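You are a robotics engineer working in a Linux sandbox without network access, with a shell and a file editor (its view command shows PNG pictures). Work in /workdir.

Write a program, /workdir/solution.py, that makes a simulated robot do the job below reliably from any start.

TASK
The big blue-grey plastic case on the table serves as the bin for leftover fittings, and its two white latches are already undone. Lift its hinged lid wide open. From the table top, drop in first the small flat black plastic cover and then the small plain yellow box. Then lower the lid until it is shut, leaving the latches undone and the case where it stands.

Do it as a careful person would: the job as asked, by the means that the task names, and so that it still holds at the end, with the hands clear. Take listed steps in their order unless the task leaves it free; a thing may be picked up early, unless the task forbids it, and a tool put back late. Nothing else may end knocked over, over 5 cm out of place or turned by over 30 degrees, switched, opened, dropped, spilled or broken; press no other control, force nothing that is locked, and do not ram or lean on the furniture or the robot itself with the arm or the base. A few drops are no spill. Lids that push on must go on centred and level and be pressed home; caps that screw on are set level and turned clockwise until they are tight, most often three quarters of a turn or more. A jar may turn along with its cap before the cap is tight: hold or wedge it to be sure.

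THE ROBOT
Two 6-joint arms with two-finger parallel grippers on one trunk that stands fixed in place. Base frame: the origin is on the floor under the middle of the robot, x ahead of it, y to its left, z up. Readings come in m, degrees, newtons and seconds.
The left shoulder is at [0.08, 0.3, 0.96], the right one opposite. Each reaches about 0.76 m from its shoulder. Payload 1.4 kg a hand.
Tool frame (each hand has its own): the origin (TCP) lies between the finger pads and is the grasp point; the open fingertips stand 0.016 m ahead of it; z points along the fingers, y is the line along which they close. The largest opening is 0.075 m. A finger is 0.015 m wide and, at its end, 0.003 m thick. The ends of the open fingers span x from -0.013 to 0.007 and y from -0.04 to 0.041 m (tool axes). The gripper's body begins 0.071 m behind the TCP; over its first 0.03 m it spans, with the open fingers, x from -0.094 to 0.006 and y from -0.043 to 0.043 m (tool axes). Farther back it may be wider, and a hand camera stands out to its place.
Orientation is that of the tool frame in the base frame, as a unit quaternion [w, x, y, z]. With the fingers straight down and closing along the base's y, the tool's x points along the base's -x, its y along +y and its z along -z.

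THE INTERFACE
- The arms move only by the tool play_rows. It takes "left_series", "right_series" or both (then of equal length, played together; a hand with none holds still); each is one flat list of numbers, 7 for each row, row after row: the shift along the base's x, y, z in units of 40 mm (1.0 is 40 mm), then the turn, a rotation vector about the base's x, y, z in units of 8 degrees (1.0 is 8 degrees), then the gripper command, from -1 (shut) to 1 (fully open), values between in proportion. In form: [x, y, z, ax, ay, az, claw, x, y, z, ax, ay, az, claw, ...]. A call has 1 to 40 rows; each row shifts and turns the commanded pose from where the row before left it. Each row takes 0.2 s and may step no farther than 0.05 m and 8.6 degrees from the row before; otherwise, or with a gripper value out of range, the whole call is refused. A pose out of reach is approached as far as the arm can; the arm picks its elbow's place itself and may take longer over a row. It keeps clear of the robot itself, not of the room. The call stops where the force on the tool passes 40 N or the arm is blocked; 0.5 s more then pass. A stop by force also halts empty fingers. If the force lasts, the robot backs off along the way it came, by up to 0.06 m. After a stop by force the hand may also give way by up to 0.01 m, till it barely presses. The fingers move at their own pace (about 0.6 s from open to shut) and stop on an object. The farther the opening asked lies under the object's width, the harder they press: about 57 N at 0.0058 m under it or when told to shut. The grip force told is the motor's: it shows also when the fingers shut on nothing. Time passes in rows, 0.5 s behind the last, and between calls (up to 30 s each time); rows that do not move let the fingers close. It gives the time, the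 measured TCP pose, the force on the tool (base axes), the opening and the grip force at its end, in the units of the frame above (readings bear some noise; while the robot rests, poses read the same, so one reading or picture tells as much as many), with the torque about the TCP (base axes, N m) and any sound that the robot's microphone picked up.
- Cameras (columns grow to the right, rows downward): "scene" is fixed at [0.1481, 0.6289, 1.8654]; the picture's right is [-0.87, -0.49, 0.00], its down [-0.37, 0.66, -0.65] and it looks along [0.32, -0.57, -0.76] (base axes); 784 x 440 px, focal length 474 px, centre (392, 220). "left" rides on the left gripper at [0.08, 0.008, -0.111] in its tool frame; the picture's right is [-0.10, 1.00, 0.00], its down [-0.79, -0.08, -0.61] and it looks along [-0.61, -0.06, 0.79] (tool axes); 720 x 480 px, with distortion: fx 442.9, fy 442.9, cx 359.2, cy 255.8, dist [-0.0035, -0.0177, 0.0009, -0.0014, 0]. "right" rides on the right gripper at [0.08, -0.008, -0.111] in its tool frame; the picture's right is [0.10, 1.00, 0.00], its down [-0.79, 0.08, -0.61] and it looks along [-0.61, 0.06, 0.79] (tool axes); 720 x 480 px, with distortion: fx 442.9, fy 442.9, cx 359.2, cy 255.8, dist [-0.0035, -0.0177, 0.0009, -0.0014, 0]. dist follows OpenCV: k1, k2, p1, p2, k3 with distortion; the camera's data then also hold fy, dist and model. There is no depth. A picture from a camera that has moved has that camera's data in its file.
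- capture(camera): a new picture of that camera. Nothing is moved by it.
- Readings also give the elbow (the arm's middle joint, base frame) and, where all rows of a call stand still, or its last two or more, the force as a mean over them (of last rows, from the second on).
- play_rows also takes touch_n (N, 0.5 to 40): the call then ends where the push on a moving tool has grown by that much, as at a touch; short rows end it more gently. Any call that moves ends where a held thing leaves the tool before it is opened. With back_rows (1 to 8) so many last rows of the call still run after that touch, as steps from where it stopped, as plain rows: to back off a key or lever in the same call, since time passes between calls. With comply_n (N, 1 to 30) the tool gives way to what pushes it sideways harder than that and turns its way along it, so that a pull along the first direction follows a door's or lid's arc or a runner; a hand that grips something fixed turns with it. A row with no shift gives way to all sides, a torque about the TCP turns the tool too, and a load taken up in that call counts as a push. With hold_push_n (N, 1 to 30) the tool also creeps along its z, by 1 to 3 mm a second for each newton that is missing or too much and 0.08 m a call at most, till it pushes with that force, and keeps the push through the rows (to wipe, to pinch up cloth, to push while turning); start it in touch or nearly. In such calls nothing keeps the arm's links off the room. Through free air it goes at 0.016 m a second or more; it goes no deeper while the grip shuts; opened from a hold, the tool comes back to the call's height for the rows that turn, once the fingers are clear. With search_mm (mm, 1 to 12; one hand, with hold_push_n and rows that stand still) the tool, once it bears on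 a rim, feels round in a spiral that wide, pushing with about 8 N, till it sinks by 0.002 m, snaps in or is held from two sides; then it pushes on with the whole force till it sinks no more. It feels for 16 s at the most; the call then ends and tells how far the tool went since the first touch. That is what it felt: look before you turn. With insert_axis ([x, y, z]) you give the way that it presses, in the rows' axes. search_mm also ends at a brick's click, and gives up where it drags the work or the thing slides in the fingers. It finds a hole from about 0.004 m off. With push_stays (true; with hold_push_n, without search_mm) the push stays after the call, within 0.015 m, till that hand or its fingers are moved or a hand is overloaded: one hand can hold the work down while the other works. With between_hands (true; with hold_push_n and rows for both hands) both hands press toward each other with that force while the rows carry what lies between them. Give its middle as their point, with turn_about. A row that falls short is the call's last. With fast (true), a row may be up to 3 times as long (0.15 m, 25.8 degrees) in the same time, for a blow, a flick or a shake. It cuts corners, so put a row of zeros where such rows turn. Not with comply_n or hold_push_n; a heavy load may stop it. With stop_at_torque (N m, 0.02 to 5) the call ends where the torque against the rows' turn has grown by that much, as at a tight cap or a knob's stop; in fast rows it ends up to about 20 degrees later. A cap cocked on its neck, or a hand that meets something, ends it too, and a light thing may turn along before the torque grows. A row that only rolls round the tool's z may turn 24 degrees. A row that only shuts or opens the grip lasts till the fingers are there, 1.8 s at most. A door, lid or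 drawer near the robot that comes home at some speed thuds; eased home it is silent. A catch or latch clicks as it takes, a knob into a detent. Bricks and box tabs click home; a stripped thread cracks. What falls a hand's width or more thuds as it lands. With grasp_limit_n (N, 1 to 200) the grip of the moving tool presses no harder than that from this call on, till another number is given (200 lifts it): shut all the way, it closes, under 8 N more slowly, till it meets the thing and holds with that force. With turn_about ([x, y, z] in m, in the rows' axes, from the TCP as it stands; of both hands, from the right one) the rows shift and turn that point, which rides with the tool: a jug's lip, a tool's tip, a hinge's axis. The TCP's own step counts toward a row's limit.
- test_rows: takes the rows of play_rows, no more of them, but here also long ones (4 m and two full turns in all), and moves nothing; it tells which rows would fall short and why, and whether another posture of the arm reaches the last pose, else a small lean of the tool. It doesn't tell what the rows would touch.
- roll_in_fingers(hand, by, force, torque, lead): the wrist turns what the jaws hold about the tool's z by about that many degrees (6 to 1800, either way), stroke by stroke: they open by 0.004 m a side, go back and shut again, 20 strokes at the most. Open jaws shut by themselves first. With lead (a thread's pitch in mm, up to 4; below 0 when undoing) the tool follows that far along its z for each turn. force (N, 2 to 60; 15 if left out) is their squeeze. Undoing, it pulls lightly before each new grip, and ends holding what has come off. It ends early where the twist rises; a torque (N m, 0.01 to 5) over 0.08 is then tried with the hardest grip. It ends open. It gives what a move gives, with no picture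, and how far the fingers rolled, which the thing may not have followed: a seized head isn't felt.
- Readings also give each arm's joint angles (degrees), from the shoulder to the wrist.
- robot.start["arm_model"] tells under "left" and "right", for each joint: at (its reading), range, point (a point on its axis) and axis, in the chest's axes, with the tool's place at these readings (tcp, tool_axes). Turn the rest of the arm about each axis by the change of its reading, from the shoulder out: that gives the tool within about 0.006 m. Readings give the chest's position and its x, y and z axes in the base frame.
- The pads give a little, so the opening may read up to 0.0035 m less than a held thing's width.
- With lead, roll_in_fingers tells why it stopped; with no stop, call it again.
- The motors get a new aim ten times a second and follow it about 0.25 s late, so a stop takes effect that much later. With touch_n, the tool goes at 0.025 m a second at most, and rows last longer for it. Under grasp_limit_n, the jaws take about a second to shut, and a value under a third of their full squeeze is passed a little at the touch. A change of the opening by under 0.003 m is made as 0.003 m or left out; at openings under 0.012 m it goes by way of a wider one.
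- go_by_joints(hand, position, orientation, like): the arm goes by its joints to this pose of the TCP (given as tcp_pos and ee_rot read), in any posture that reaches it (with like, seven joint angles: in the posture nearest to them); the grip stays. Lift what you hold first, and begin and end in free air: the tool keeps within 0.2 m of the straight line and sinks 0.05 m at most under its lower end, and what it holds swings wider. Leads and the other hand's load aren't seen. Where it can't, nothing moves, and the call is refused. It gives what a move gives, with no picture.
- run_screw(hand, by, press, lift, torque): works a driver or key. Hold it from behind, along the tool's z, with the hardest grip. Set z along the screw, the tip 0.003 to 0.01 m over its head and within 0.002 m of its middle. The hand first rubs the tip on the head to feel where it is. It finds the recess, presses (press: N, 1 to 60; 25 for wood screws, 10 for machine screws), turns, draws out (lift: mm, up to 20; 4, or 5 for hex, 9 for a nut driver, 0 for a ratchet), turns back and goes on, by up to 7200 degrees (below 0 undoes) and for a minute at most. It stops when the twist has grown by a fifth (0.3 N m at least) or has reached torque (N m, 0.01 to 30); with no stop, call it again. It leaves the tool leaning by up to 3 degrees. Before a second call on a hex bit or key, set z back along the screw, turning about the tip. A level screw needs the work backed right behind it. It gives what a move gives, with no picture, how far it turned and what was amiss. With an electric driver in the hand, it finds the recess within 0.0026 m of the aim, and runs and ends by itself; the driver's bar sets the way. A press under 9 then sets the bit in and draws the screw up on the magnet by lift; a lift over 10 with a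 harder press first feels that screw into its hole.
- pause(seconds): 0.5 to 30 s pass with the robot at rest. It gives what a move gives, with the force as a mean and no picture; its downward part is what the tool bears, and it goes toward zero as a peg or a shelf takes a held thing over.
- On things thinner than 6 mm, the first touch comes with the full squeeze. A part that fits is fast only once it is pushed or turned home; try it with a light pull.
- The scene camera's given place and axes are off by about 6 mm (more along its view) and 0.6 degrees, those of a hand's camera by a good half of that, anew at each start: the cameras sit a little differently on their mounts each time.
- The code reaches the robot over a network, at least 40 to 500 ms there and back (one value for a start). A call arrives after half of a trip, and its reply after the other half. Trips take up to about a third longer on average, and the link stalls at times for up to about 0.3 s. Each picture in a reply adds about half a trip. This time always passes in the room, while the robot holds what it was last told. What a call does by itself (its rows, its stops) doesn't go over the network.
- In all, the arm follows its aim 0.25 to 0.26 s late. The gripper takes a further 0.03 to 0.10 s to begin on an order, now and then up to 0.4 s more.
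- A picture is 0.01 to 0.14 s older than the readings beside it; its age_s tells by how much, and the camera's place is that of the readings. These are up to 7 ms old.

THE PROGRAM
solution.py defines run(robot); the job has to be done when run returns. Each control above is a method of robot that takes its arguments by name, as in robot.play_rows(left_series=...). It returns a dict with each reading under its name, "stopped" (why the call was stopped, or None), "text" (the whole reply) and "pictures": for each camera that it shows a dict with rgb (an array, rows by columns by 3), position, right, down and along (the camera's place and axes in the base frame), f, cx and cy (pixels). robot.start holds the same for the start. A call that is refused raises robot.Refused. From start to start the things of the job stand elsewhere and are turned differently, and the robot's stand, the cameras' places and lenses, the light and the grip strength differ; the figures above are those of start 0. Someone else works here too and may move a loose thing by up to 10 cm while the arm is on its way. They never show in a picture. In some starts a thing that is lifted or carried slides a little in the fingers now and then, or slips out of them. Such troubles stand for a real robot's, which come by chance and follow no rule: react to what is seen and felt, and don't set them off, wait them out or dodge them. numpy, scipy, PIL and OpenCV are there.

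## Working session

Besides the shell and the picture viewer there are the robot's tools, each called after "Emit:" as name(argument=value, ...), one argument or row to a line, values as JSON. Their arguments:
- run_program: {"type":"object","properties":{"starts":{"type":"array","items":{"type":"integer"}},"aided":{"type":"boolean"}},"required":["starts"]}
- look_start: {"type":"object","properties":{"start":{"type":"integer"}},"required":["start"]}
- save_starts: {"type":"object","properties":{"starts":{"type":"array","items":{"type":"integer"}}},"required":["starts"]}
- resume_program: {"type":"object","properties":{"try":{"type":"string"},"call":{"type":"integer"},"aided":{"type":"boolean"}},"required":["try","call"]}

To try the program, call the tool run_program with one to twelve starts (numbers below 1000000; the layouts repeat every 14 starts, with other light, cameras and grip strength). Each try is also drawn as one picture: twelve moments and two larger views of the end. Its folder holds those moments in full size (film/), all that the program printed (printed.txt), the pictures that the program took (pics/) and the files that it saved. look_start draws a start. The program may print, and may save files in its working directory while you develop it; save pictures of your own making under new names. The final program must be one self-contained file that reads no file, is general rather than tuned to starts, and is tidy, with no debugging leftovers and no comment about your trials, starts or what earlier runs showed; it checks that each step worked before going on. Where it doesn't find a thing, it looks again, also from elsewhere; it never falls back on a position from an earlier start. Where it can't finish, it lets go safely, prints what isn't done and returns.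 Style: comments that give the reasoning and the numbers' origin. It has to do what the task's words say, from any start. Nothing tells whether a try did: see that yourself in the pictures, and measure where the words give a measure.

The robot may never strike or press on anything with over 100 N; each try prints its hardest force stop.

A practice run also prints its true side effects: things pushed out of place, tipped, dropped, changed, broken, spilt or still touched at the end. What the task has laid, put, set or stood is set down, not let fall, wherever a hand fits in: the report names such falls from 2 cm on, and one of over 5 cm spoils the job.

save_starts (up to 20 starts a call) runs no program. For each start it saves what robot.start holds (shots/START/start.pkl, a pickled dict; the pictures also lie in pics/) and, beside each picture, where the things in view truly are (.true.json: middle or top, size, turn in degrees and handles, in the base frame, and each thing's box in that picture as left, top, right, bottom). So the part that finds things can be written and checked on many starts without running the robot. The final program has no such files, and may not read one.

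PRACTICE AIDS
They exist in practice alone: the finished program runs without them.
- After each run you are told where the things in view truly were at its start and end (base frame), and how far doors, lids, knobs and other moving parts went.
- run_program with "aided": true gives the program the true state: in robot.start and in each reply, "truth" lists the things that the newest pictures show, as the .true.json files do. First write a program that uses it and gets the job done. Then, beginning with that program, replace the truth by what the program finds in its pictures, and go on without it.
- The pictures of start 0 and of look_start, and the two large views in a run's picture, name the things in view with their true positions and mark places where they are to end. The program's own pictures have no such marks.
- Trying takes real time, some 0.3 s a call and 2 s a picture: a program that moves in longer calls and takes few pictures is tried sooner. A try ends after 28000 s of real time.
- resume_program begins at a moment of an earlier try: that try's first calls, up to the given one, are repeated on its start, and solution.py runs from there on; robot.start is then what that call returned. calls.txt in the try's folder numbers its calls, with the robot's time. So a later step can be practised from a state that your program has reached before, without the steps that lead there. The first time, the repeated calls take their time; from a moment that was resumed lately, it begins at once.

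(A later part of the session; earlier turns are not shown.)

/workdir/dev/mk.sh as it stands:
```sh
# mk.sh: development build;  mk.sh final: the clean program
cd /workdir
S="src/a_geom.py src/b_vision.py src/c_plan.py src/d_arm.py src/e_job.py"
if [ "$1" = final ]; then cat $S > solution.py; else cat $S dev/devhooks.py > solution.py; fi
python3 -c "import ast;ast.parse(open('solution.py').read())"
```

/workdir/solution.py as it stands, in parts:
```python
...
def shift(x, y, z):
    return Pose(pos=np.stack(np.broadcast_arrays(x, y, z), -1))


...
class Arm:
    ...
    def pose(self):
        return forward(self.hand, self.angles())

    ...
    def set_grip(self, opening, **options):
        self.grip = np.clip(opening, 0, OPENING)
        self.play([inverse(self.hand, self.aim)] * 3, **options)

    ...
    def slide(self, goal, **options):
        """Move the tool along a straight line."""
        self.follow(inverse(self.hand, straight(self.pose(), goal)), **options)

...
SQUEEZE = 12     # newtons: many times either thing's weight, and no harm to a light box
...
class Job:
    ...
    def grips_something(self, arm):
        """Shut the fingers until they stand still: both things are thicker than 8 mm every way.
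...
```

```bash
cd /workdir; bash dev/mk.sh final; cat >> solution.py <<'E'


def run(robot):
    job = Job(robot)
    for arm in job.arms.values():
        for new in (False, True):
            arm.set_grip(0.06)
            arm.grip = 0
            arm.slide(shift(0, 0, 0.02) @ arm.pose(), grasp_limit_n=SQUEEZE)
            on_way = arm.opening
            if new:
                result = job.grips_something(arm)
            else:
                arm.set_grip(0, grasp_limit_n=SQUEEZE)
                result = arm.opening > 0.008
            print(arm.hand, "new" if new else "old", "from", on_way, "to", arm.opening, "holds:", result)
E
```

```text
(no output)
```

Emit:
run_program(
  starts=[4006],
  aided=true,
)

```text
start 4006: the program ran to its end; ended at 19 s after 14 calls; force stops 0; side effects: none; picture: runs/036_start4006/film.png
truly, at the start (base frame, m): hinge case lid middle [0.57, 0.159, 0.994], turned to -0.0 degrees (shut 0.0, open 100.0); stay cover middle [0.396, -0.116, 0.888], turned 12.0 degrees; hinge case middle [0.57, 0.16, 0.93], turned -30.0 degrees; bit box middle [0.41, -0.01, 0.919], turned -180.0 degrees; hinge case right latch middle [0.574, -0.053, 0.952], turned to 80.0 degrees (shut 0.0, open 80.0); pipe bender lever middle [0.532, 0.592, 0.945], turned to 0.0 degrees (shut 0.0, open 100.0); hinge case left latch middle [0.384, 0.057, 0.952], turned to 80.0 degrees (shut 0.0, open 80.0); socket parts drawer middle [0.524, 0.157, 0.749], slid to 0.0 (shut 0.0, open 0.372); last length of the pipe in the bender middle [0.58, 0.574, 0.92], turned to 0.0 degrees (shut 0.0, open 30.0); breakers drawer middle [0.524, 0.612, 0.749], slid to 0.0 (shut 0.0, open 0.372); fourth length of the pipe in the bender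 middle [0.58, 0.658, 0.92], turned to 0.0 degrees (shut 0.0, open 23.0); small wall unit middle [0.41, -0.68, 0.725], turned -90.0 degrees; third length of the pipe in the bender middle [0.58, 0.681, 0.92], turned to 0.0 degrees (shut 0.0, open 23.0); second length of the pipe in the bender middle [0.58, 0.705, 0.92], turned to 0.0 degrees (shut 0.0, open 23.0)
truly, at the end (base frame, m): hinge case lid middle [0.57, 0.159, 0.994], turned to -0.0 degrees (shut 0.0, open 100.0); stay cover middle [0.396, -0.116, 0.888], turned 12.0 degrees; hinge case middle [0.57, 0.16, 0.93], turned -30.0 degrees; bit box middle [0.41, -0.01, 0.919], turned -180.0 degrees; hinge case right latch middle [0.574, -0.053, 0.952], turned to 80.0 degrees (shut 0.0, open 80.0); pipe bender lever middle [0.532, 0.592, 0.945], turned to 0.0 degrees (shut 0.0, open 100.0); hinge case left latch middle [0.384, 0.057, 0.952], turned to 80.0 degrees (shut 0.0, open 80.0); last length of the pipe in the bender middle [0.58, 0.574, 0.92], turned to 0.0 degrees (shut 0.0, open 30.0); socket parts drawer middle [0.524, 0.157, 0.749], slid to 0.0 (shut 0.0, open 0.372); breakers drawer middle [0.524, 0.612, 0.749], slid to 0.0 (shut 0.0, open 0.372); fourth length of the pipe in the bender middle [0.58, 0.658, 0.92], turned to 0.0 degrees (shut 0.0, open 23.0); third length of the pipe in the bender middle [0.58, 0.681, 0.92], turned to 0.0 degrees (shut 0.0, open 23.0); small wall unit middle [0.41, -0.68, 0.725], turned -90.0 degrees; second length of the pipe in the bender middle [0.58, 0.705, 0.92], turned to 0.0 degrees (shut 0.0, open 23.0)
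truly, parts that move: hinge case lid turns from 0 (shut) to 100 (open) degrees: -0 at the start, -0 to -0 on the way, -0 at the end; hinge case right latch turns from 0 (shut) to 80 (open) degrees: 80 at the start, 80 to 80 on the way, 80 at the end; pipe bender lever turns from 0 (shut) to 100 (open) degrees: 0 at the start, 0 to 0 on the way, 0 at the end; hinge case left latch turns from 0 (shut) to 80 (open) degrees: 80 at the start, 80 to 80 on the way, 80 at the end; socket parts drawer slides from 0 (shut) to 372 (open) mm: 0 at the start, 0 to 0 on the way, 0 at the end; last length of the pipe in the bender turns from 0 (shut) to 30 (open) degrees: 0 at the start, 0 to 0 on the way, 0 at the end; breakers drawer slides from 0 (shut) to 372 (open) mm: 0 at the start, 0 to 0 on the way, 0 at the end; fourth length of the pipe in the bender turns from 0 (shut) to 23 (open) degrees: 0 at the start, 0 to 0 on the way, 0 at the end
left old from 0.033 to 0.015 holds: True
left new from 0.0416 to 0.0 holds: False
right old from 0.042 to 0.024 holds: True
right new from 0.045 to 0.008 holds: False
```

```bash
cd /workdir; bash dev/mk.sh final; md5sum solution.py; diff old/final_3d0b7d10.py solution.py
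```

```text
15600aaa6b6e740c090550878825c20e  solution.py
1355,1359c1355,1363
<         """Shut the fingers: both things are thicker than 8 mm every way."""
<         try:
<             arm.set_grip(0, grasp_limit_n=SQUEEZE)
<         except Stopped:  # by a thing that slips out just then
<             arm.set_grip(0)
---
>         """Shut the fingers until they stand still: both things are thicker than 8 mm every way.
> 
>         Under a force limit they go about 17 mm a second, so a reading may catch them on their way."""
>         for _ in range(5):
>             before = arm.opening
>             with suppress(Stopped):  # by a thing that slips out just then
>                 arm.set_grip(0, grasp_limit_n=SQUEEZE)
>                 if not 0.008 < arm.opening < before - 0.002:
>                     break
1459,1460c1463,1464
<         """Do a step, a second time if it fails; False, with the hands clear, if it fails again."""
<         for _ in range(2):
---
>         """Do a step, anew if it fails; False, with the hands clear, if it fails three times."""
>         for _ in range(3):
```

Emit:
run_program(
  starts=[4007,4008,4009,4010,4011,4012,4013],
)

```text
start 4007: the program ran to its end; ended at 363 s after 149 calls; force stops 0; side effects: none; picture: runs/037_start4007/film.png
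truly, at the start (base frame, m): hinge case lid middle [0.62, 0.159, 0.994], turned to -0.0 degrees (shut 0.0, open 100.0); stay cover middle [0.471, -0.137, 0.888], turned 161.0 degrees; hinge case middle [0.62, 0.16, 0.93], turned -30.0 degrees; bit box middle [0.46, -0.01, 0.919], turned -180.0 degrees; hinge case left latch middle [0.434, 0.057, 0.952], turned to 80.0 degrees (shut 0.0, open 80.0); socket parts drawer middle [0.574, 0.157, 0.749], slid to 0.0 (shut 0.0, open 0.372); hinge case right latch middle [0.624, -0.053, 0.952], turned to 80.0 degrees (shut 0.0, open 80.0); pipe bender lever middle [0.582, 0.592, 0.945], turned to 0.0 degrees (shut 0.0, open 100.0); small wall unit middle [0.46, -0.68, 0.725], turned -90.0 degrees; last length of the pipe in the bender middle [0.63, 0.574, 0.92], turned to 0.0 degrees (shut 0.0, open 30.0); breakers drawer middle [0.574, 0.612, 0.749], slid to 0.0 (shut 0.0, open 0.372)
truly, at the end (base frame, m): hinge case lid middle [0.62, 0.159, 0.994], turned to -0.0 degrees (shut 0.0, open 100.0); stay cover middle [0.619, 0.118, 0.905], turned 157.0 degrees; hinge case middle [0.62, 0.16, 0.93], turned -30.0 degrees; bit box middle [0.534, 0.146, 0.913], turned 152.0 degrees; cup hinge middle [0.559, 0.302, 0.895], turned -36.0 degrees; pipe bender lever middle [0.582, 0.592, 0.945], turned to 0.0 degrees (shut 0.0, open 100.0); cup hinge middle [0.514, 0.224, 0.895], turned -28.0 degrees; cup hinge middle [0.469, 0.146, 0.895], turned -29.0 degrees; last length of the pipe in the bender middle [0.63, 0.574, 0.92], turned to 0.0 degrees (shut 0.0, open 30.0); hinge case left latch middle [0.434, 0.058, 0.952], turned to 80.0 degrees (shut 0.0, open 80.0); pipe bender roller middle [0.606, 0.71, 0.92], turned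 to 0.0 degrees (shut 0.0, open 360.0)
truly, parts that move: hinge case lid turns from 0 (shut) to 100 (open) degrees: -0 at the start, -0 to 94.7 on the way, -0 at the end; hinge case left latch turns from 0 (shut) to 80 (open) degrees: 80 at the start, 80 to 80 on the way, 80 at the end; socket parts drawer slides from 0 (shut) to 372 (open) mm: 0 at the start, 0 to 0 on the way, 0 at the end; hinge case right latch turns from 0 (shut) to 80 (open) degrees: 80 at the start, 80 to 80 on the way, 80 at the end; pipe bender lever turns from 0 (shut) to 100 (open) degrees: 0 at the start, 0 to 0 on the way, 0 at the end; last length of the pipe in the bender turns from 0 (shut) to 30 (open) degrees: 0 at the start, 0 to 0 on the way, 0 at the end; breakers drawer slides from 0 (shut) to 372 (open) mm: 0 at the start, 0 to 0 on the way, 0 at the end; pipe bender roller turns from 0 (shut) to 360 (open) degrees: 0 at the start, 0 to 0 on the way, 0 at the end
Done: the cover and the box are in the case, and its lid is shut.

start 4008: the program ran to its end; ended at 340 s after 142 calls; force stops 0; side effects: none; picture: runs/037_start4008/film.png
truly, at the start (base frame, m): hinge case lid middle [0.57, 0.109, 0.994], turned to -0.0 degrees (shut 0.0, open 100.0); stay cover middle [0.404, -0.172, 0.888], turned -165.0 degrees; hinge case middle [0.57, 0.11, 0.93], turned -30.0 degrees; bit box middle [0.41, -0.06, 0.919], turned -180.0 degrees; hinge case right latch middle [0.574, -0.103, 0.952], turned to 80.0 degrees (shut 0.0, open 80.0); hinge case left latch middle [0.384, 0.007, 0.952], turned to 80.0 degrees (shut 0.0, open 80.0); socket parts drawer middle [0.524, 0.107, 0.749], slid to 0.0 (shut 0.0, open 0.372); pipe bender lever middle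 [0.532, 0.542, 0.945], turned to 0.0 degrees (shut 0.0, open 100.0); last length of the pipe in the bender middle [0.58, 0.524, 0.92], turned to 0.0 degrees (shut 0.0, open 30.0); breakers drawer middle [0.524, 0.562, 0.749], slid to 0.0 (shut 0.0, open 0.372)
truly, at the end (base frame, m): hinge case lid middle [0.57, 0.11, 0.994], turned to -0.0 degrees (shut 0.0, open 100.0); stay cover middle [0.497, 0.121, 0.906], turned -129.0 degrees; hinge case middle [0.57, 0.11, 0.93], turned -30.0 degrees; bit box middle [0.591, 0.0, 0.908], turned 139.0 degrees; pipe bender lever middle [0.532, 0.542, 0.945], turned to 0.0 degrees (shut 0.0, open 100.0); cup hinge middle [0.509, 0.252, 0.895], turned -36.0 degrees; last length of the pipe in the bender middle [0.58, 0.524, 0.92], turned to 0.0 degrees (shut 0.0, open 30.0); cup hinge middle [0.464, 0.174, 0.895], turned -28.0 degrees; cup hinge middle [0.419, 0.096, 0.895], turned -29.0 degrees; cup hinge middle [0.612, 0.192, 0.895], turned -24.0 degrees
truly, parts that move: hinge case lid turns from 0 (shut) to 100 (open) degrees: -0 at the start, -0 to 95.5 on the way, -0 at the end; hinge case right latch turns from 0 (shut) to 80 (open) degrees: 80 at the start, 80 to 80 on the way, 80 at the end; hinge case left latch turns from 0 (shut) to 80 (open) degrees: 80 at the start, 80 to 80 on the way, 80 at the end; socket parts drawer slides from 0 (shut) to 372 (open) mm: 0 at the start, 0 to 0 on the way, 0 at the end; pipe bender lever turns from 0 (shut) to 100 (open) degrees: 0 at the start, 0 to 0 on the way, 0 at the end; last length of the pipe in the bender turns from 0 (shut) to 30 (open) degrees: 0 at the start, 0 to 0 on the way, 0 at the end; breakers drawer slides from 0 (shut) to 372 (open) mm: 0 at the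 start, 0 to 0 on the way, 0 at the end
Done: the cover and the box are in the case, and its lid is shut.

start 4009: the program ran to its end; ended at 486 s after 211 calls; force stops 0; side effects: none; picture: runs/037_start4009/film.png
truly, at the start (base frame, m): hinge case lid middle [0.57, 0.109, 0.994], turned to -0.0 degrees (shut 0.0, open 100.0); stay cover middle [0.553, -0.163, 0.888], turned -30.0 degrees; hinge case middle [0.57, 0.11, 0.93], turned -30.0 degrees; bit box middle [0.41, -0.06, 0.919], turned -180.0 degrees; hinge case right latch middle [0.574, -0.103, 0.952], turned to 80.0 degrees (shut 0.0, open 80.0); hinge case left latch middle [0.384, 0.007, 0.952], turned to 80.0 degrees (shut 0.0, open 80.0); socket parts drawer middle [0.524, 0.107, 0.749], slid to 0.0 (shut 0.0, open 0.372); pipe bender lever middle [0.532, 0.542, 0.945], turned to 0.0 degrees (shut 0.0, open 100.0); last length of the pipe in the bender middle [0.58, 0.524, 0.92], turned to 0.0 degrees (shut 0.0, open 30.0); breakers drawer middle [0.524, 0.562, 0.749], slid to 0.0 (shut 0.0, open 0.372); fourth length of the pipe in the bender middle [0.58, 0.608, 0.92], turned to 0.0 degrees (shut 0.0, open 23.0)
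truly, at the end (base frame, m): hinge case lid middle [0.57, 0.109, 0.994], turned to -0.0 degrees (shut 0.0, open 100.0); stay cover middle [0.445, 0.124, 0.905], turned 24.0 degrees; hinge case middle [0.57, 0.11, 0.93], turned -30.0 degrees; bit box middle [0.501, 0.21, 0.911], turned -18.0 degrees; pipe bender lever middle [0.532, 0.542, 0.945], turned to 0.0 degrees (shut 0.0, open 100.0); last length of the pipe in the bender middle [0.58, 0.524, 0.92], turned to 0.0 degrees (shut 0.0, open 30.0); fourth length of the pipe in the bender middle [0.58, 0.608, 0.92], turned to 0.0 degrees (shut 0.0, open 23.0); cup hinge middle [0.464, 0.174, 0.895], turned -28.0 degrees; cup hinge middle [0.419, 0.096, 0.895], turned -29.0 degrees; cup hinge middle [0.612, 0.191, 0.895], turned -24.0 degrees
truly, parts that move: hinge case lid turns from 0 (shut) to 100 (open) degrees: -0 at the start, -0 to 96.6 on the way, -0 at the end; hinge case right latch turns from 0 (shut) to 80 (open) degrees: 80 at the start, 80 to 80 on the way, 80 at the end; hinge case left latch turns from 0 (shut) to 80 (open) degrees: 80 at the start, 80 to 80 on the way, 80 at the end; socket parts drawer slides from 0 (shut) to 372 (open) mm: 0 at the start, 0 to 0 on the way, 0 at the end; pipe bender lever turns from 0 (shut) to 100 (open) degrees: 0 at the start, 0 to 0 on the way, 0 at the end; last length of the pipe in the bender turns from 0 (shut) to 30 (open) degrees: 0 at the start, 0 to 0 on the way, 0 at the end; breakers drawer slides from 0 (shut) to 372 (open) mm: 0 at the start, 0 to 0 on the way, 0 at the end; fourth length of the pipe in the bender turns from 0 (shut) to 23 (open) degrees: 0 at the start, 0 to 0 on the way, 0 at the end
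Done: the cover and the box are in the case, and its lid is shut.

start 4010: the program ran to its end; ended at 509 s after 206 calls; force stops 0; side effects: none; picture: runs/037_start4010/film.png
truly, at the start (base frame, m): hinge case lid middle [0.57, 0.159, 0.994], turned to -0.0 degrees (shut 0.0, open 100.0); stay cover middle [0.488, -0.119, 0.888], turned -14.0 degrees; hinge case middle [0.57, 0.16, 0.93], turned -30.0 degrees; bit box middle [0.41, -0.01, 0.919], turned -180.0 degrees; hinge case right latch middle [0.574, -0.053, 0.952], turned to 80.0 degrees (shut 0.0, open 80.0); pipe bender lever middle [0.532, 0.592, 0.945], turned to 0.0 degrees (shut 0.0, open 100.0); hinge case left latch middle [0.384, 0.057, 0.952], turned to 80.0 degrees (shut 0.0, open 80.0); socket parts drawer middle [0.524, 0.157, 0.749], slid to 0.0 (shut 0.0, open 0.372); last length of the pipe in the bender middle [0.58, 0.574, 0.92], turned to 0.0 degrees (shut 0.0, open 30.0); breakers drawer middle [0.524, 0.612, 0.749], slid to 0.0 (shut 0.0, open 0.372); small wall unit middle [0.41, -0.68, 0.725], turned -90.0 degrees; pipe bender roller middle [0.556, 0.71, 0.92], turned to 0.0 degrees (shut 0.0, open 360.0)
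truly, at the end (base frame, m): hinge case lid middle [0.57, 0.159, 0.994], turned to -0.0 degrees (shut 0.0, open 100.0); stay cover middle [0.604, 0.087, 0.898], turned -36.0 degrees; hinge case middle [0.57, 0.16, 0.93], turned -30.0 degrees; bit box middle [0.457, 0.17, 0.911], turned 150.0 degrees; pipe bender lever middle [0.532, 0.592, 0.945], turned to 0.0 degrees (shut 0.0, open 100.0); cup hinge middle [0.509, 0.302, 0.895], turned -36.0 degrees; cup hinge middle [0.464, 0.224, 0.895], turned -28.0 degrees; last length of the pipe in the bender middle [0.58, 0.574, 0.92], turned to 0.0 degrees (shut 0.0, open 30.0); pipe bender roller middle [0.556, 0.71, 0.92], turned to 0.0 degrees (shut 0.0, open 360.0); cup hinge middle [0.612, 0.242, 0.895], turned -24.0 degrees; hinge case left latch middle [0.384, 0.058, 0.952], turned to 80.0 degrees (shut 0.0, open 80.0); breakers drawer middle [0.524, 0.612, 0.749], slid to 0.0 (shut 0.0, open 0.372); small wall unit middle [0.41, -0.68, 0.725], turned -90.0 degrees; cup hinge middle [0.568, 0.165, 0.895], turned -35.0 degrees
truly, parts that move: hinge case lid turns from 0 (shut) to 100 (open) degrees: -0 at the start, -0 to 98.5 on the way, -0 at the end; hinge case right latch turns from 0 (shut) to 80 (open) degrees: 80 at the start, 80 to 80 on the way, 80 at the end; pipe bender lever turns from 0 (shut) to 100 (open) degrees: 0 at the start, 0 to 0 on the way, 0 at the end; hinge case left latch turns from 0 (shut) to 80 (open) degrees: 80 at the start, 80 to 80 on the way, 80 at the end; socket parts drawer slides from 0 (shut) to 372 (open) mm: 0 at the start, 0 to 0 on the way, 0 at the end; last length of the pipe in the bender turns from 0 (shut) to 30 (open) degrees: 0 at the start, 0 to 0 on the way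, 0 at the end; breakers drawer slides from 0 (shut) to 372 (open) mm: 0 at the start, 0 to 0 on the way, 0 at the end; pipe bender roller turns from 0 (shut) to 360 (open) degrees: 0 at the start, 0 to 0 on the way, 0 at the end
The black cover is not where it was seen.
The yellow box slipped out of the fingers.
Done: the cover and the box are in the case, and its lid is shut.

start 4011: the program ran to its end; ended at 557 s after 251 calls; force stops 0; side effects: none; picture: runs/037_start4011/film.png
truly, at the start (base frame, m): hinge case lid middle [0.57, 0.159, 0.994], turned to -0.0 degrees (shut 0.0, open 100.0); stay cover middle [0.503, -0.121, 0.888], turned 116.0 degrees; hinge case middle [0.57, 0.16, 0.93], turned -30.0 degrees; bit box middle [0.41, -0.01, 0.919], turned -180.0 degrees; hinge case right latch middle [0.574, -0.053, 0.952], turned to 80.0 degrees (shut 0.0, open 80.0); pipe bender lever middle [0.532, 0.592, 0.945], turned to 0.0 degrees (shut 0.0, open 100.0); hinge case left latch middle [0.384, 0.057, 0.952], turned to 80.0 degrees (shut 0.0, open 80.0); socket parts drawer middle [0.524, 0.157, 0.749], slid to 0.0 (shut 0.0, open 0.372); last length of the pipe in the bender middle [0.58, 0.574, 0.92], turned to 0.0 degrees (shut 0.0, open 30.0); breakers drawer middle [0.524, 0.612, 0.749], slid to 0.0 (shut 0.0, open 0.372); small wall unit middle [0.41, -0.68, 0.725], turned -90.0 degrees; pipe bender roller middle [0.556, 0.71, 0.92], turned to 0.0 degrees (shut 0.0, open 360.0)
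truly, at the end (base frame, m): hinge case lid middle [0.57, 0.16, 0.994], turned to -0.0 degrees (shut 0.0, open 100.0); stay cover middle [0.524, 0.178, 0.905], turned -140.0 degrees; hinge case middle [0.57, 0.16, 0.93], turned -30.0 degrees; bit box middle [0.528, 0.244, 0.918], turned -126.0 degrees; pipe bender lever middle [0.532, 0.592, 0.945], turned to 0.0 degrees (shut 0.0, open 100.0); cup hinge middle [0.509, 0.302, 0.895], turned -36.0 degrees; cup hinge middle [0.464, 0.224, 0.895], turned -28.0 degrees; last length of the pipe in the bender middle [0.58, 0.574, 0.92], turned to 0.0 degrees (shut 0.0, open 30.0); cup hinge middle [0.419, 0.146, 0.895], turned -29.0 degrees; pipe bender roller middle [0.556, 0.71, 0.92], turned to 0.0 degrees (shut 0.0, open 360.0); cup hinge middle [0.612, 0.242, 0.895], turned -24.0 degrees; hinge case left latch middle [0.384, 0.058, 0.952], turned to 80.0 degrees (shut 0.0, open 80.0); cup hinge middle [0.568, 0.165, 0.895], turned -35.0 degrees; breakers drawer middle [0.524, 0.612, 0.749], slid to 0.0 (shut 0.0, open 0.372); small wall unit middle [0.41, -0.68, 0.725], turned -90.0 degrees
truly, parts that move: hinge case lid turns from 0 (shut) to 100 (open) degrees: -0 at the start, -0 to 97.2 on the way, -0 at the end; hinge case right latch turns from 0 (shut) to 80 (open) degrees: 80 at the start, 80 to 80 on the way, 80 at the end; pipe bender lever turns from 0 (shut) to 100 (open) degrees: 0 at the start, 0 to 0 on the way, 0 at the end; hinge case left latch turns from 0 (shut) to 80 (open) degrees: 80 at the start, 80 to 80 on the way, 80 at the end; socket parts drawer slides from 0 (shut) to 372 (open) mm: 0 at the start, 0 to 0 on the way, 0 at the end; last length of the pipe in the bender turns from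 0 (shut) to 30 (open) degrees: 0 at the start, 0 to 0 on the way, 0 at the end; breakers drawer slides from 0 (shut) to 372 (open) mm: 0 at the start, 0 to 0 on the way, 0 at the end; pipe bender roller turns from 0 (shut) to 360 (open) degrees: 0 at the start, 0 to 0 on the way, 0 at the end
The yellow box slipped out of the fingers.
Done: the cover and the box are in the case, and its lid is shut.

start 4012: the program ran to its end; ended at 371 s after 143 calls; force stops 0; side effects: none; picture: runs/037_start4012/film.png
truly, at the start (base frame, m): hinge case lid middle [0.57, 0.159, 0.994], turned to -0.0 degrees (shut 0.0, open 100.0); stay cover middle [0.453, -0.125, 0.888], turned 15.0 degrees; hinge case middle [0.57, 0.16, 0.93], turned -30.0 degrees; bit box middle [0.41, -0.01, 0.919], turned -180.0 degrees; hinge case right latch middle [0.574, -0.053, 0.952], turned to 80.0 degrees (shut 0.0, open 80.0); pipe bender lever middle [0.532, 0.592, 0.945], turned to 0.0 degrees (shut 0.0, open 100.0); hinge case left latch middle [0.384, 0.057, 0.952], turned to 80.0 degrees (shut 0.0, open 80.0); socket parts drawer middle [0.524, 0.157, 0.749], slid to 0.0 (shut 0.0, open 0.372); last length of the pipe in the bender middle [0.58, 0.574, 0.92], turned to 0.0 degrees (shut 0.0, open 30.0); breakers drawer middle [0.524, 0.612, 0.749], slid to 0.0 (shut 0.0, open 0.372); fourth length of the pipe in the bender middle [0.58, 0.658, 0.92], turned to 0.0 degrees (shut 0.0, open 23.0); small wall unit middle [0.41, -0.68, 0.725], turned -90.0 degrees; third length of the pipe in the bender middle [0.58, 0.681, 0.92], turned to 0.0 degrees (shut 0.0, open 23.0); pipe bender roller middle [0.556, 0.71, 0.92], turned to 0.0 degrees (shut 0.0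, open 360.0)
truly, at the end (base frame, m): hinge case lid middle [0.57, 0.159, 0.994], turned to -0.0 degrees (shut 0.0, open 100.0); stay cover middle [0.539, 0.122, 0.901], turned -36.0 degrees; hinge case middle [0.57, 0.16, 0.93], turned -30.0 degrees; bit box middle [0.438, 0.174, 0.912], turned 150.0 degrees; pipe bender lever middle [0.532, 0.592, 0.945], turned to 0.0 degrees (shut 0.0, open 100.0); cup hinge middle [0.509, 0.302, 0.895], turned -36.0 degrees; cup hinge middle [0.468, 0.233, 0.895], turned -34.0 degrees; last length of the pipe in the bender middle [0.58, 0.574, 0.92], turned to 0.0 degrees (shut 0.0, open 30.0); fourth length of the pipe in the bender middle [0.58, 0.658, 0.92], turned to 0.0 degrees (shut 0.0, open 23.0); third length of the pipe in the bender middle [0.58, 0.681, 0.92], turned to 0.0 degrees (shut 0.0, open 23.0); pipe bender roller middle [0.556, 0.71, 0.92], turned to 0.0 degrees (shut 0.0, open 360.0); cup hinge middle [0.612, 0.241, 0.895], turned -24.0 degrees; hinge case left latch middle [0.384, 0.058, 0.952], turned to 80.0 degrees (shut 0.0, open 80.0); breakers drawer middle [0.524, 0.612, 0.749], slid to 0.0 (shut 0.0, open 0.372); cup hinge middle [0.568, 0.165, 0.895], turned -35.0 degrees; small wall unit middle [0.41, -0.68, 0.725], turned -90.0 degrees
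truly, parts that move: hinge case lid turns from 0 (shut) to 100 (open) degrees: -0 at the start, -0 to 96.2 on the way, -0 at the end; hinge case right latch turns from 0 (shut) to 80 (open) degrees: 80 at the start, 80 to 80 on the way, 80 at the end; pipe bender lever turns from 0 (shut) to 100 (open) degrees: 0 at the start, 0 to 0 on the way, 0 at the end; hinge case left latch turns from 0 (shut) to 80 (open) degrees: 80 at the start, 80 to 80 on the way, 80 at the end; socket parts drawer slides from 0 (shut) to 372 (open) mm: 0 at the start, 0 to 0 on the way, 0 at the end; last length of the pipe in the bender turns from 0 (shut) to 30 (open) degrees: 0 at the start, 0 to 0 on the way, 0 at the end; breakers drawer slides from 0 (shut) to 372 (open) mm: 0 at the start, 0 to 0 on the way, 0 at the end; fourth length of the pipe in the bender turns from 0 (shut) to 23 (open) degrees: 0 at the start, 0 to 0 on the way, 0 at the end
Done: the cover and the box are in the case, and its lid is shut.

start 4013: the program ran to its end; ended at 358 s after 147 calls; force stops 0; side effects: none; picture: runs/037_start4013/film.png
truly, at the start (base frame, m): hinge case lid middle [0.57, 0.159, 0.994], turned to -0.0 degrees (shut 0.0, open 100.0); stay cover middle [0.496, -0.117, 0.888], turned -162.0 degrees; hinge case middle [0.57, 0.16, 0.93], turned -30.0 degrees; bit box middle [0.41, -0.01, 0.919], turned -180.0 degrees; hinge case right latch middle [0.574, -0.053, 0.952], turned to 80.0 degrees (shut 0.0, open 80.0); pipe bender lever middle [0.532, 0.592, 0.945], turned to 0.0 degrees (shut 0.0, open 100.0); hinge case left latch middle [0.384, 0.057, 0.952], turned to 80.0 degrees (shut 0.0, open 80.0); socket parts drawer middle [0.524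, 0.157, 0.749], slid to 0.0 (shut 0.0, open 0.372); last length of the pipe in the bender middle [0.58, 0.574, 0.92], turned to 0.0 degrees (shut 0.0, open 30.0); breakers drawer middle [0.524, 0.612, 0.749], slid to 0.0 (shut 0.0, open 0.372); small wall unit middle [0.41, -0.68, 0.725], turned -90.0 degrees; pipe bender roller middle [0.556, 0.71, 0.92], turned to 0.0 degrees (shut 0.0, open 360.0)
truly, at the end (base frame, m): hinge case lid middle [0.57, 0.159, 0.994], turned to -0.0 degrees (shut 0.0, open 100.0); stay cover middle [0.637, 0.125, 0.904], turned -168.0 degrees; hinge case middle [0.57, 0.16, 0.93], turned -30.0 degrees; bit box middle [0.487, 0.135, 0.91], turned 159.0 degrees; pipe bender lever middle [0.532, 0.592, 0.945], turned to 0.0 degrees (shut 0.0, open 100.0); cup hinge middle [0.509, 0.302, 0.895], turned -36.0 degrees; cup hinge middle [0.464, 0.224, 0.895], turned -28.0 degrees; last length of the pipe in the bender middle [0.58, 0.574, 0.92], turned to 0.0 degrees (shut 0.0, open 30.0); cup hinge middle [0.417, 0.147, 0.895], turned -30.0 degrees; pipe bender roller middle [0.556, 0.71, 0.92], turned to 0.0 degrees (shut 0.0, open 360.0); cup hinge middle [0.612, 0.241, 0.895], turned -24.0 degrees; hinge case left latch middle [0.384, 0.057, 0.952], turned to 80.0 degrees (shut 0.0, open 80.0); cup hinge middle [0.568, 0.165, 0.895], turned -36.0 degrees; breakers drawer middle [0.524, 0.612, 0.749], slid to 0.0 (shut 0.0, open 0.372); small wall unit middle [0.41, -0.68, 0.725], turned -90.0 degrees
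truly, parts that move: hinge case lid turns from 0 (shut) to 100 (open) degrees: -0 at the start, -0 to 96.9 on the way, -0 at the end; hinge case right latch turns from 0 (shut) to 80 (open) degrees: 80 at the start, 80 to 80 on the way, 80 at the end; pipe bender lever turns from 0 (shut) to 100 (open) degrees: 0 at the start, 0 to 0 on the way, 0 at the end; hinge case left latch turns from 0 (shut) to 80 (open) degrees: 80 at the start, 80 to 80 on the way, 80 at the end; socket parts drawer slides from 0 (shut) to 372 (open) mm: 0 at the start, 0 to 0 on the way, 0 at the end; last length of the pipe in the bender turns from 0 (shut) to 30 (open) degrees: 0 at the start, 0 to 0 on the way, 0 at the end; breakers drawer slides from 0 (shut) to 372 (open) mm: 0 at the start, 0 to 0 on the way, 0 at the end; pipe bender roller turns from 0 (shut) to 360 (open) degrees: 0 at the start, 0 to 0 on the way, 0 at the end
Done: the cover and the box are in the case, and its lid is shut.
```

```bash
cd /workdir; python3 - <<'E'
import cv2,numpy as np
ims=[cv2.imread(f'runs/037_start{s}/film.png')[:600] for s in (4010,4011)]
cv2.imwrite('dev/z.png',np.vstack(ims))
E
for s in 4010 4011; do ls runs/037_start$s/pics | grep png | tr '\n' ' '; echo; done
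```

```text
000_left.png 000_right.png 000_scene.png 007_scene.png 010_right.png 014_left.png 018_left.png 023_right.png 027_right.png 038_left.png 057_scene.png 061_right.png 067_left.png 072_right.png 076_right.png 082_left.png 089_right.png 093_right.png 098_right.png 117_right.png 120_right.png 126_left.png 147_right.png 152_left.png 158_right.png 178_left.png 182_right.png 187_right.png 204_right.png 209_left.png 220_right.png 223_right.png 240_scene.png 243_right.png 
000_left.png 000_right.png 000_scene.png 007_scene.png 011_right.png 015_left.png 019_left.png 024_right.png 028_right.png 037_left.png 056_scene.png 060_right.png 066_left.png 072_right.png 075_right.png 079_right.png 084_right.png 100_right.png 104_right.png 109_right.png 136_left.png 141_right.png 145_right.png 161_right.png 166_left.png 172_right.png 189_right.png 192_right.png 198_left.png 220_right.png 225_left.png 229_left.png 251_right.png 255_left.png 266_right.png 269_right.png 289_scene.png 292_right.png 
```

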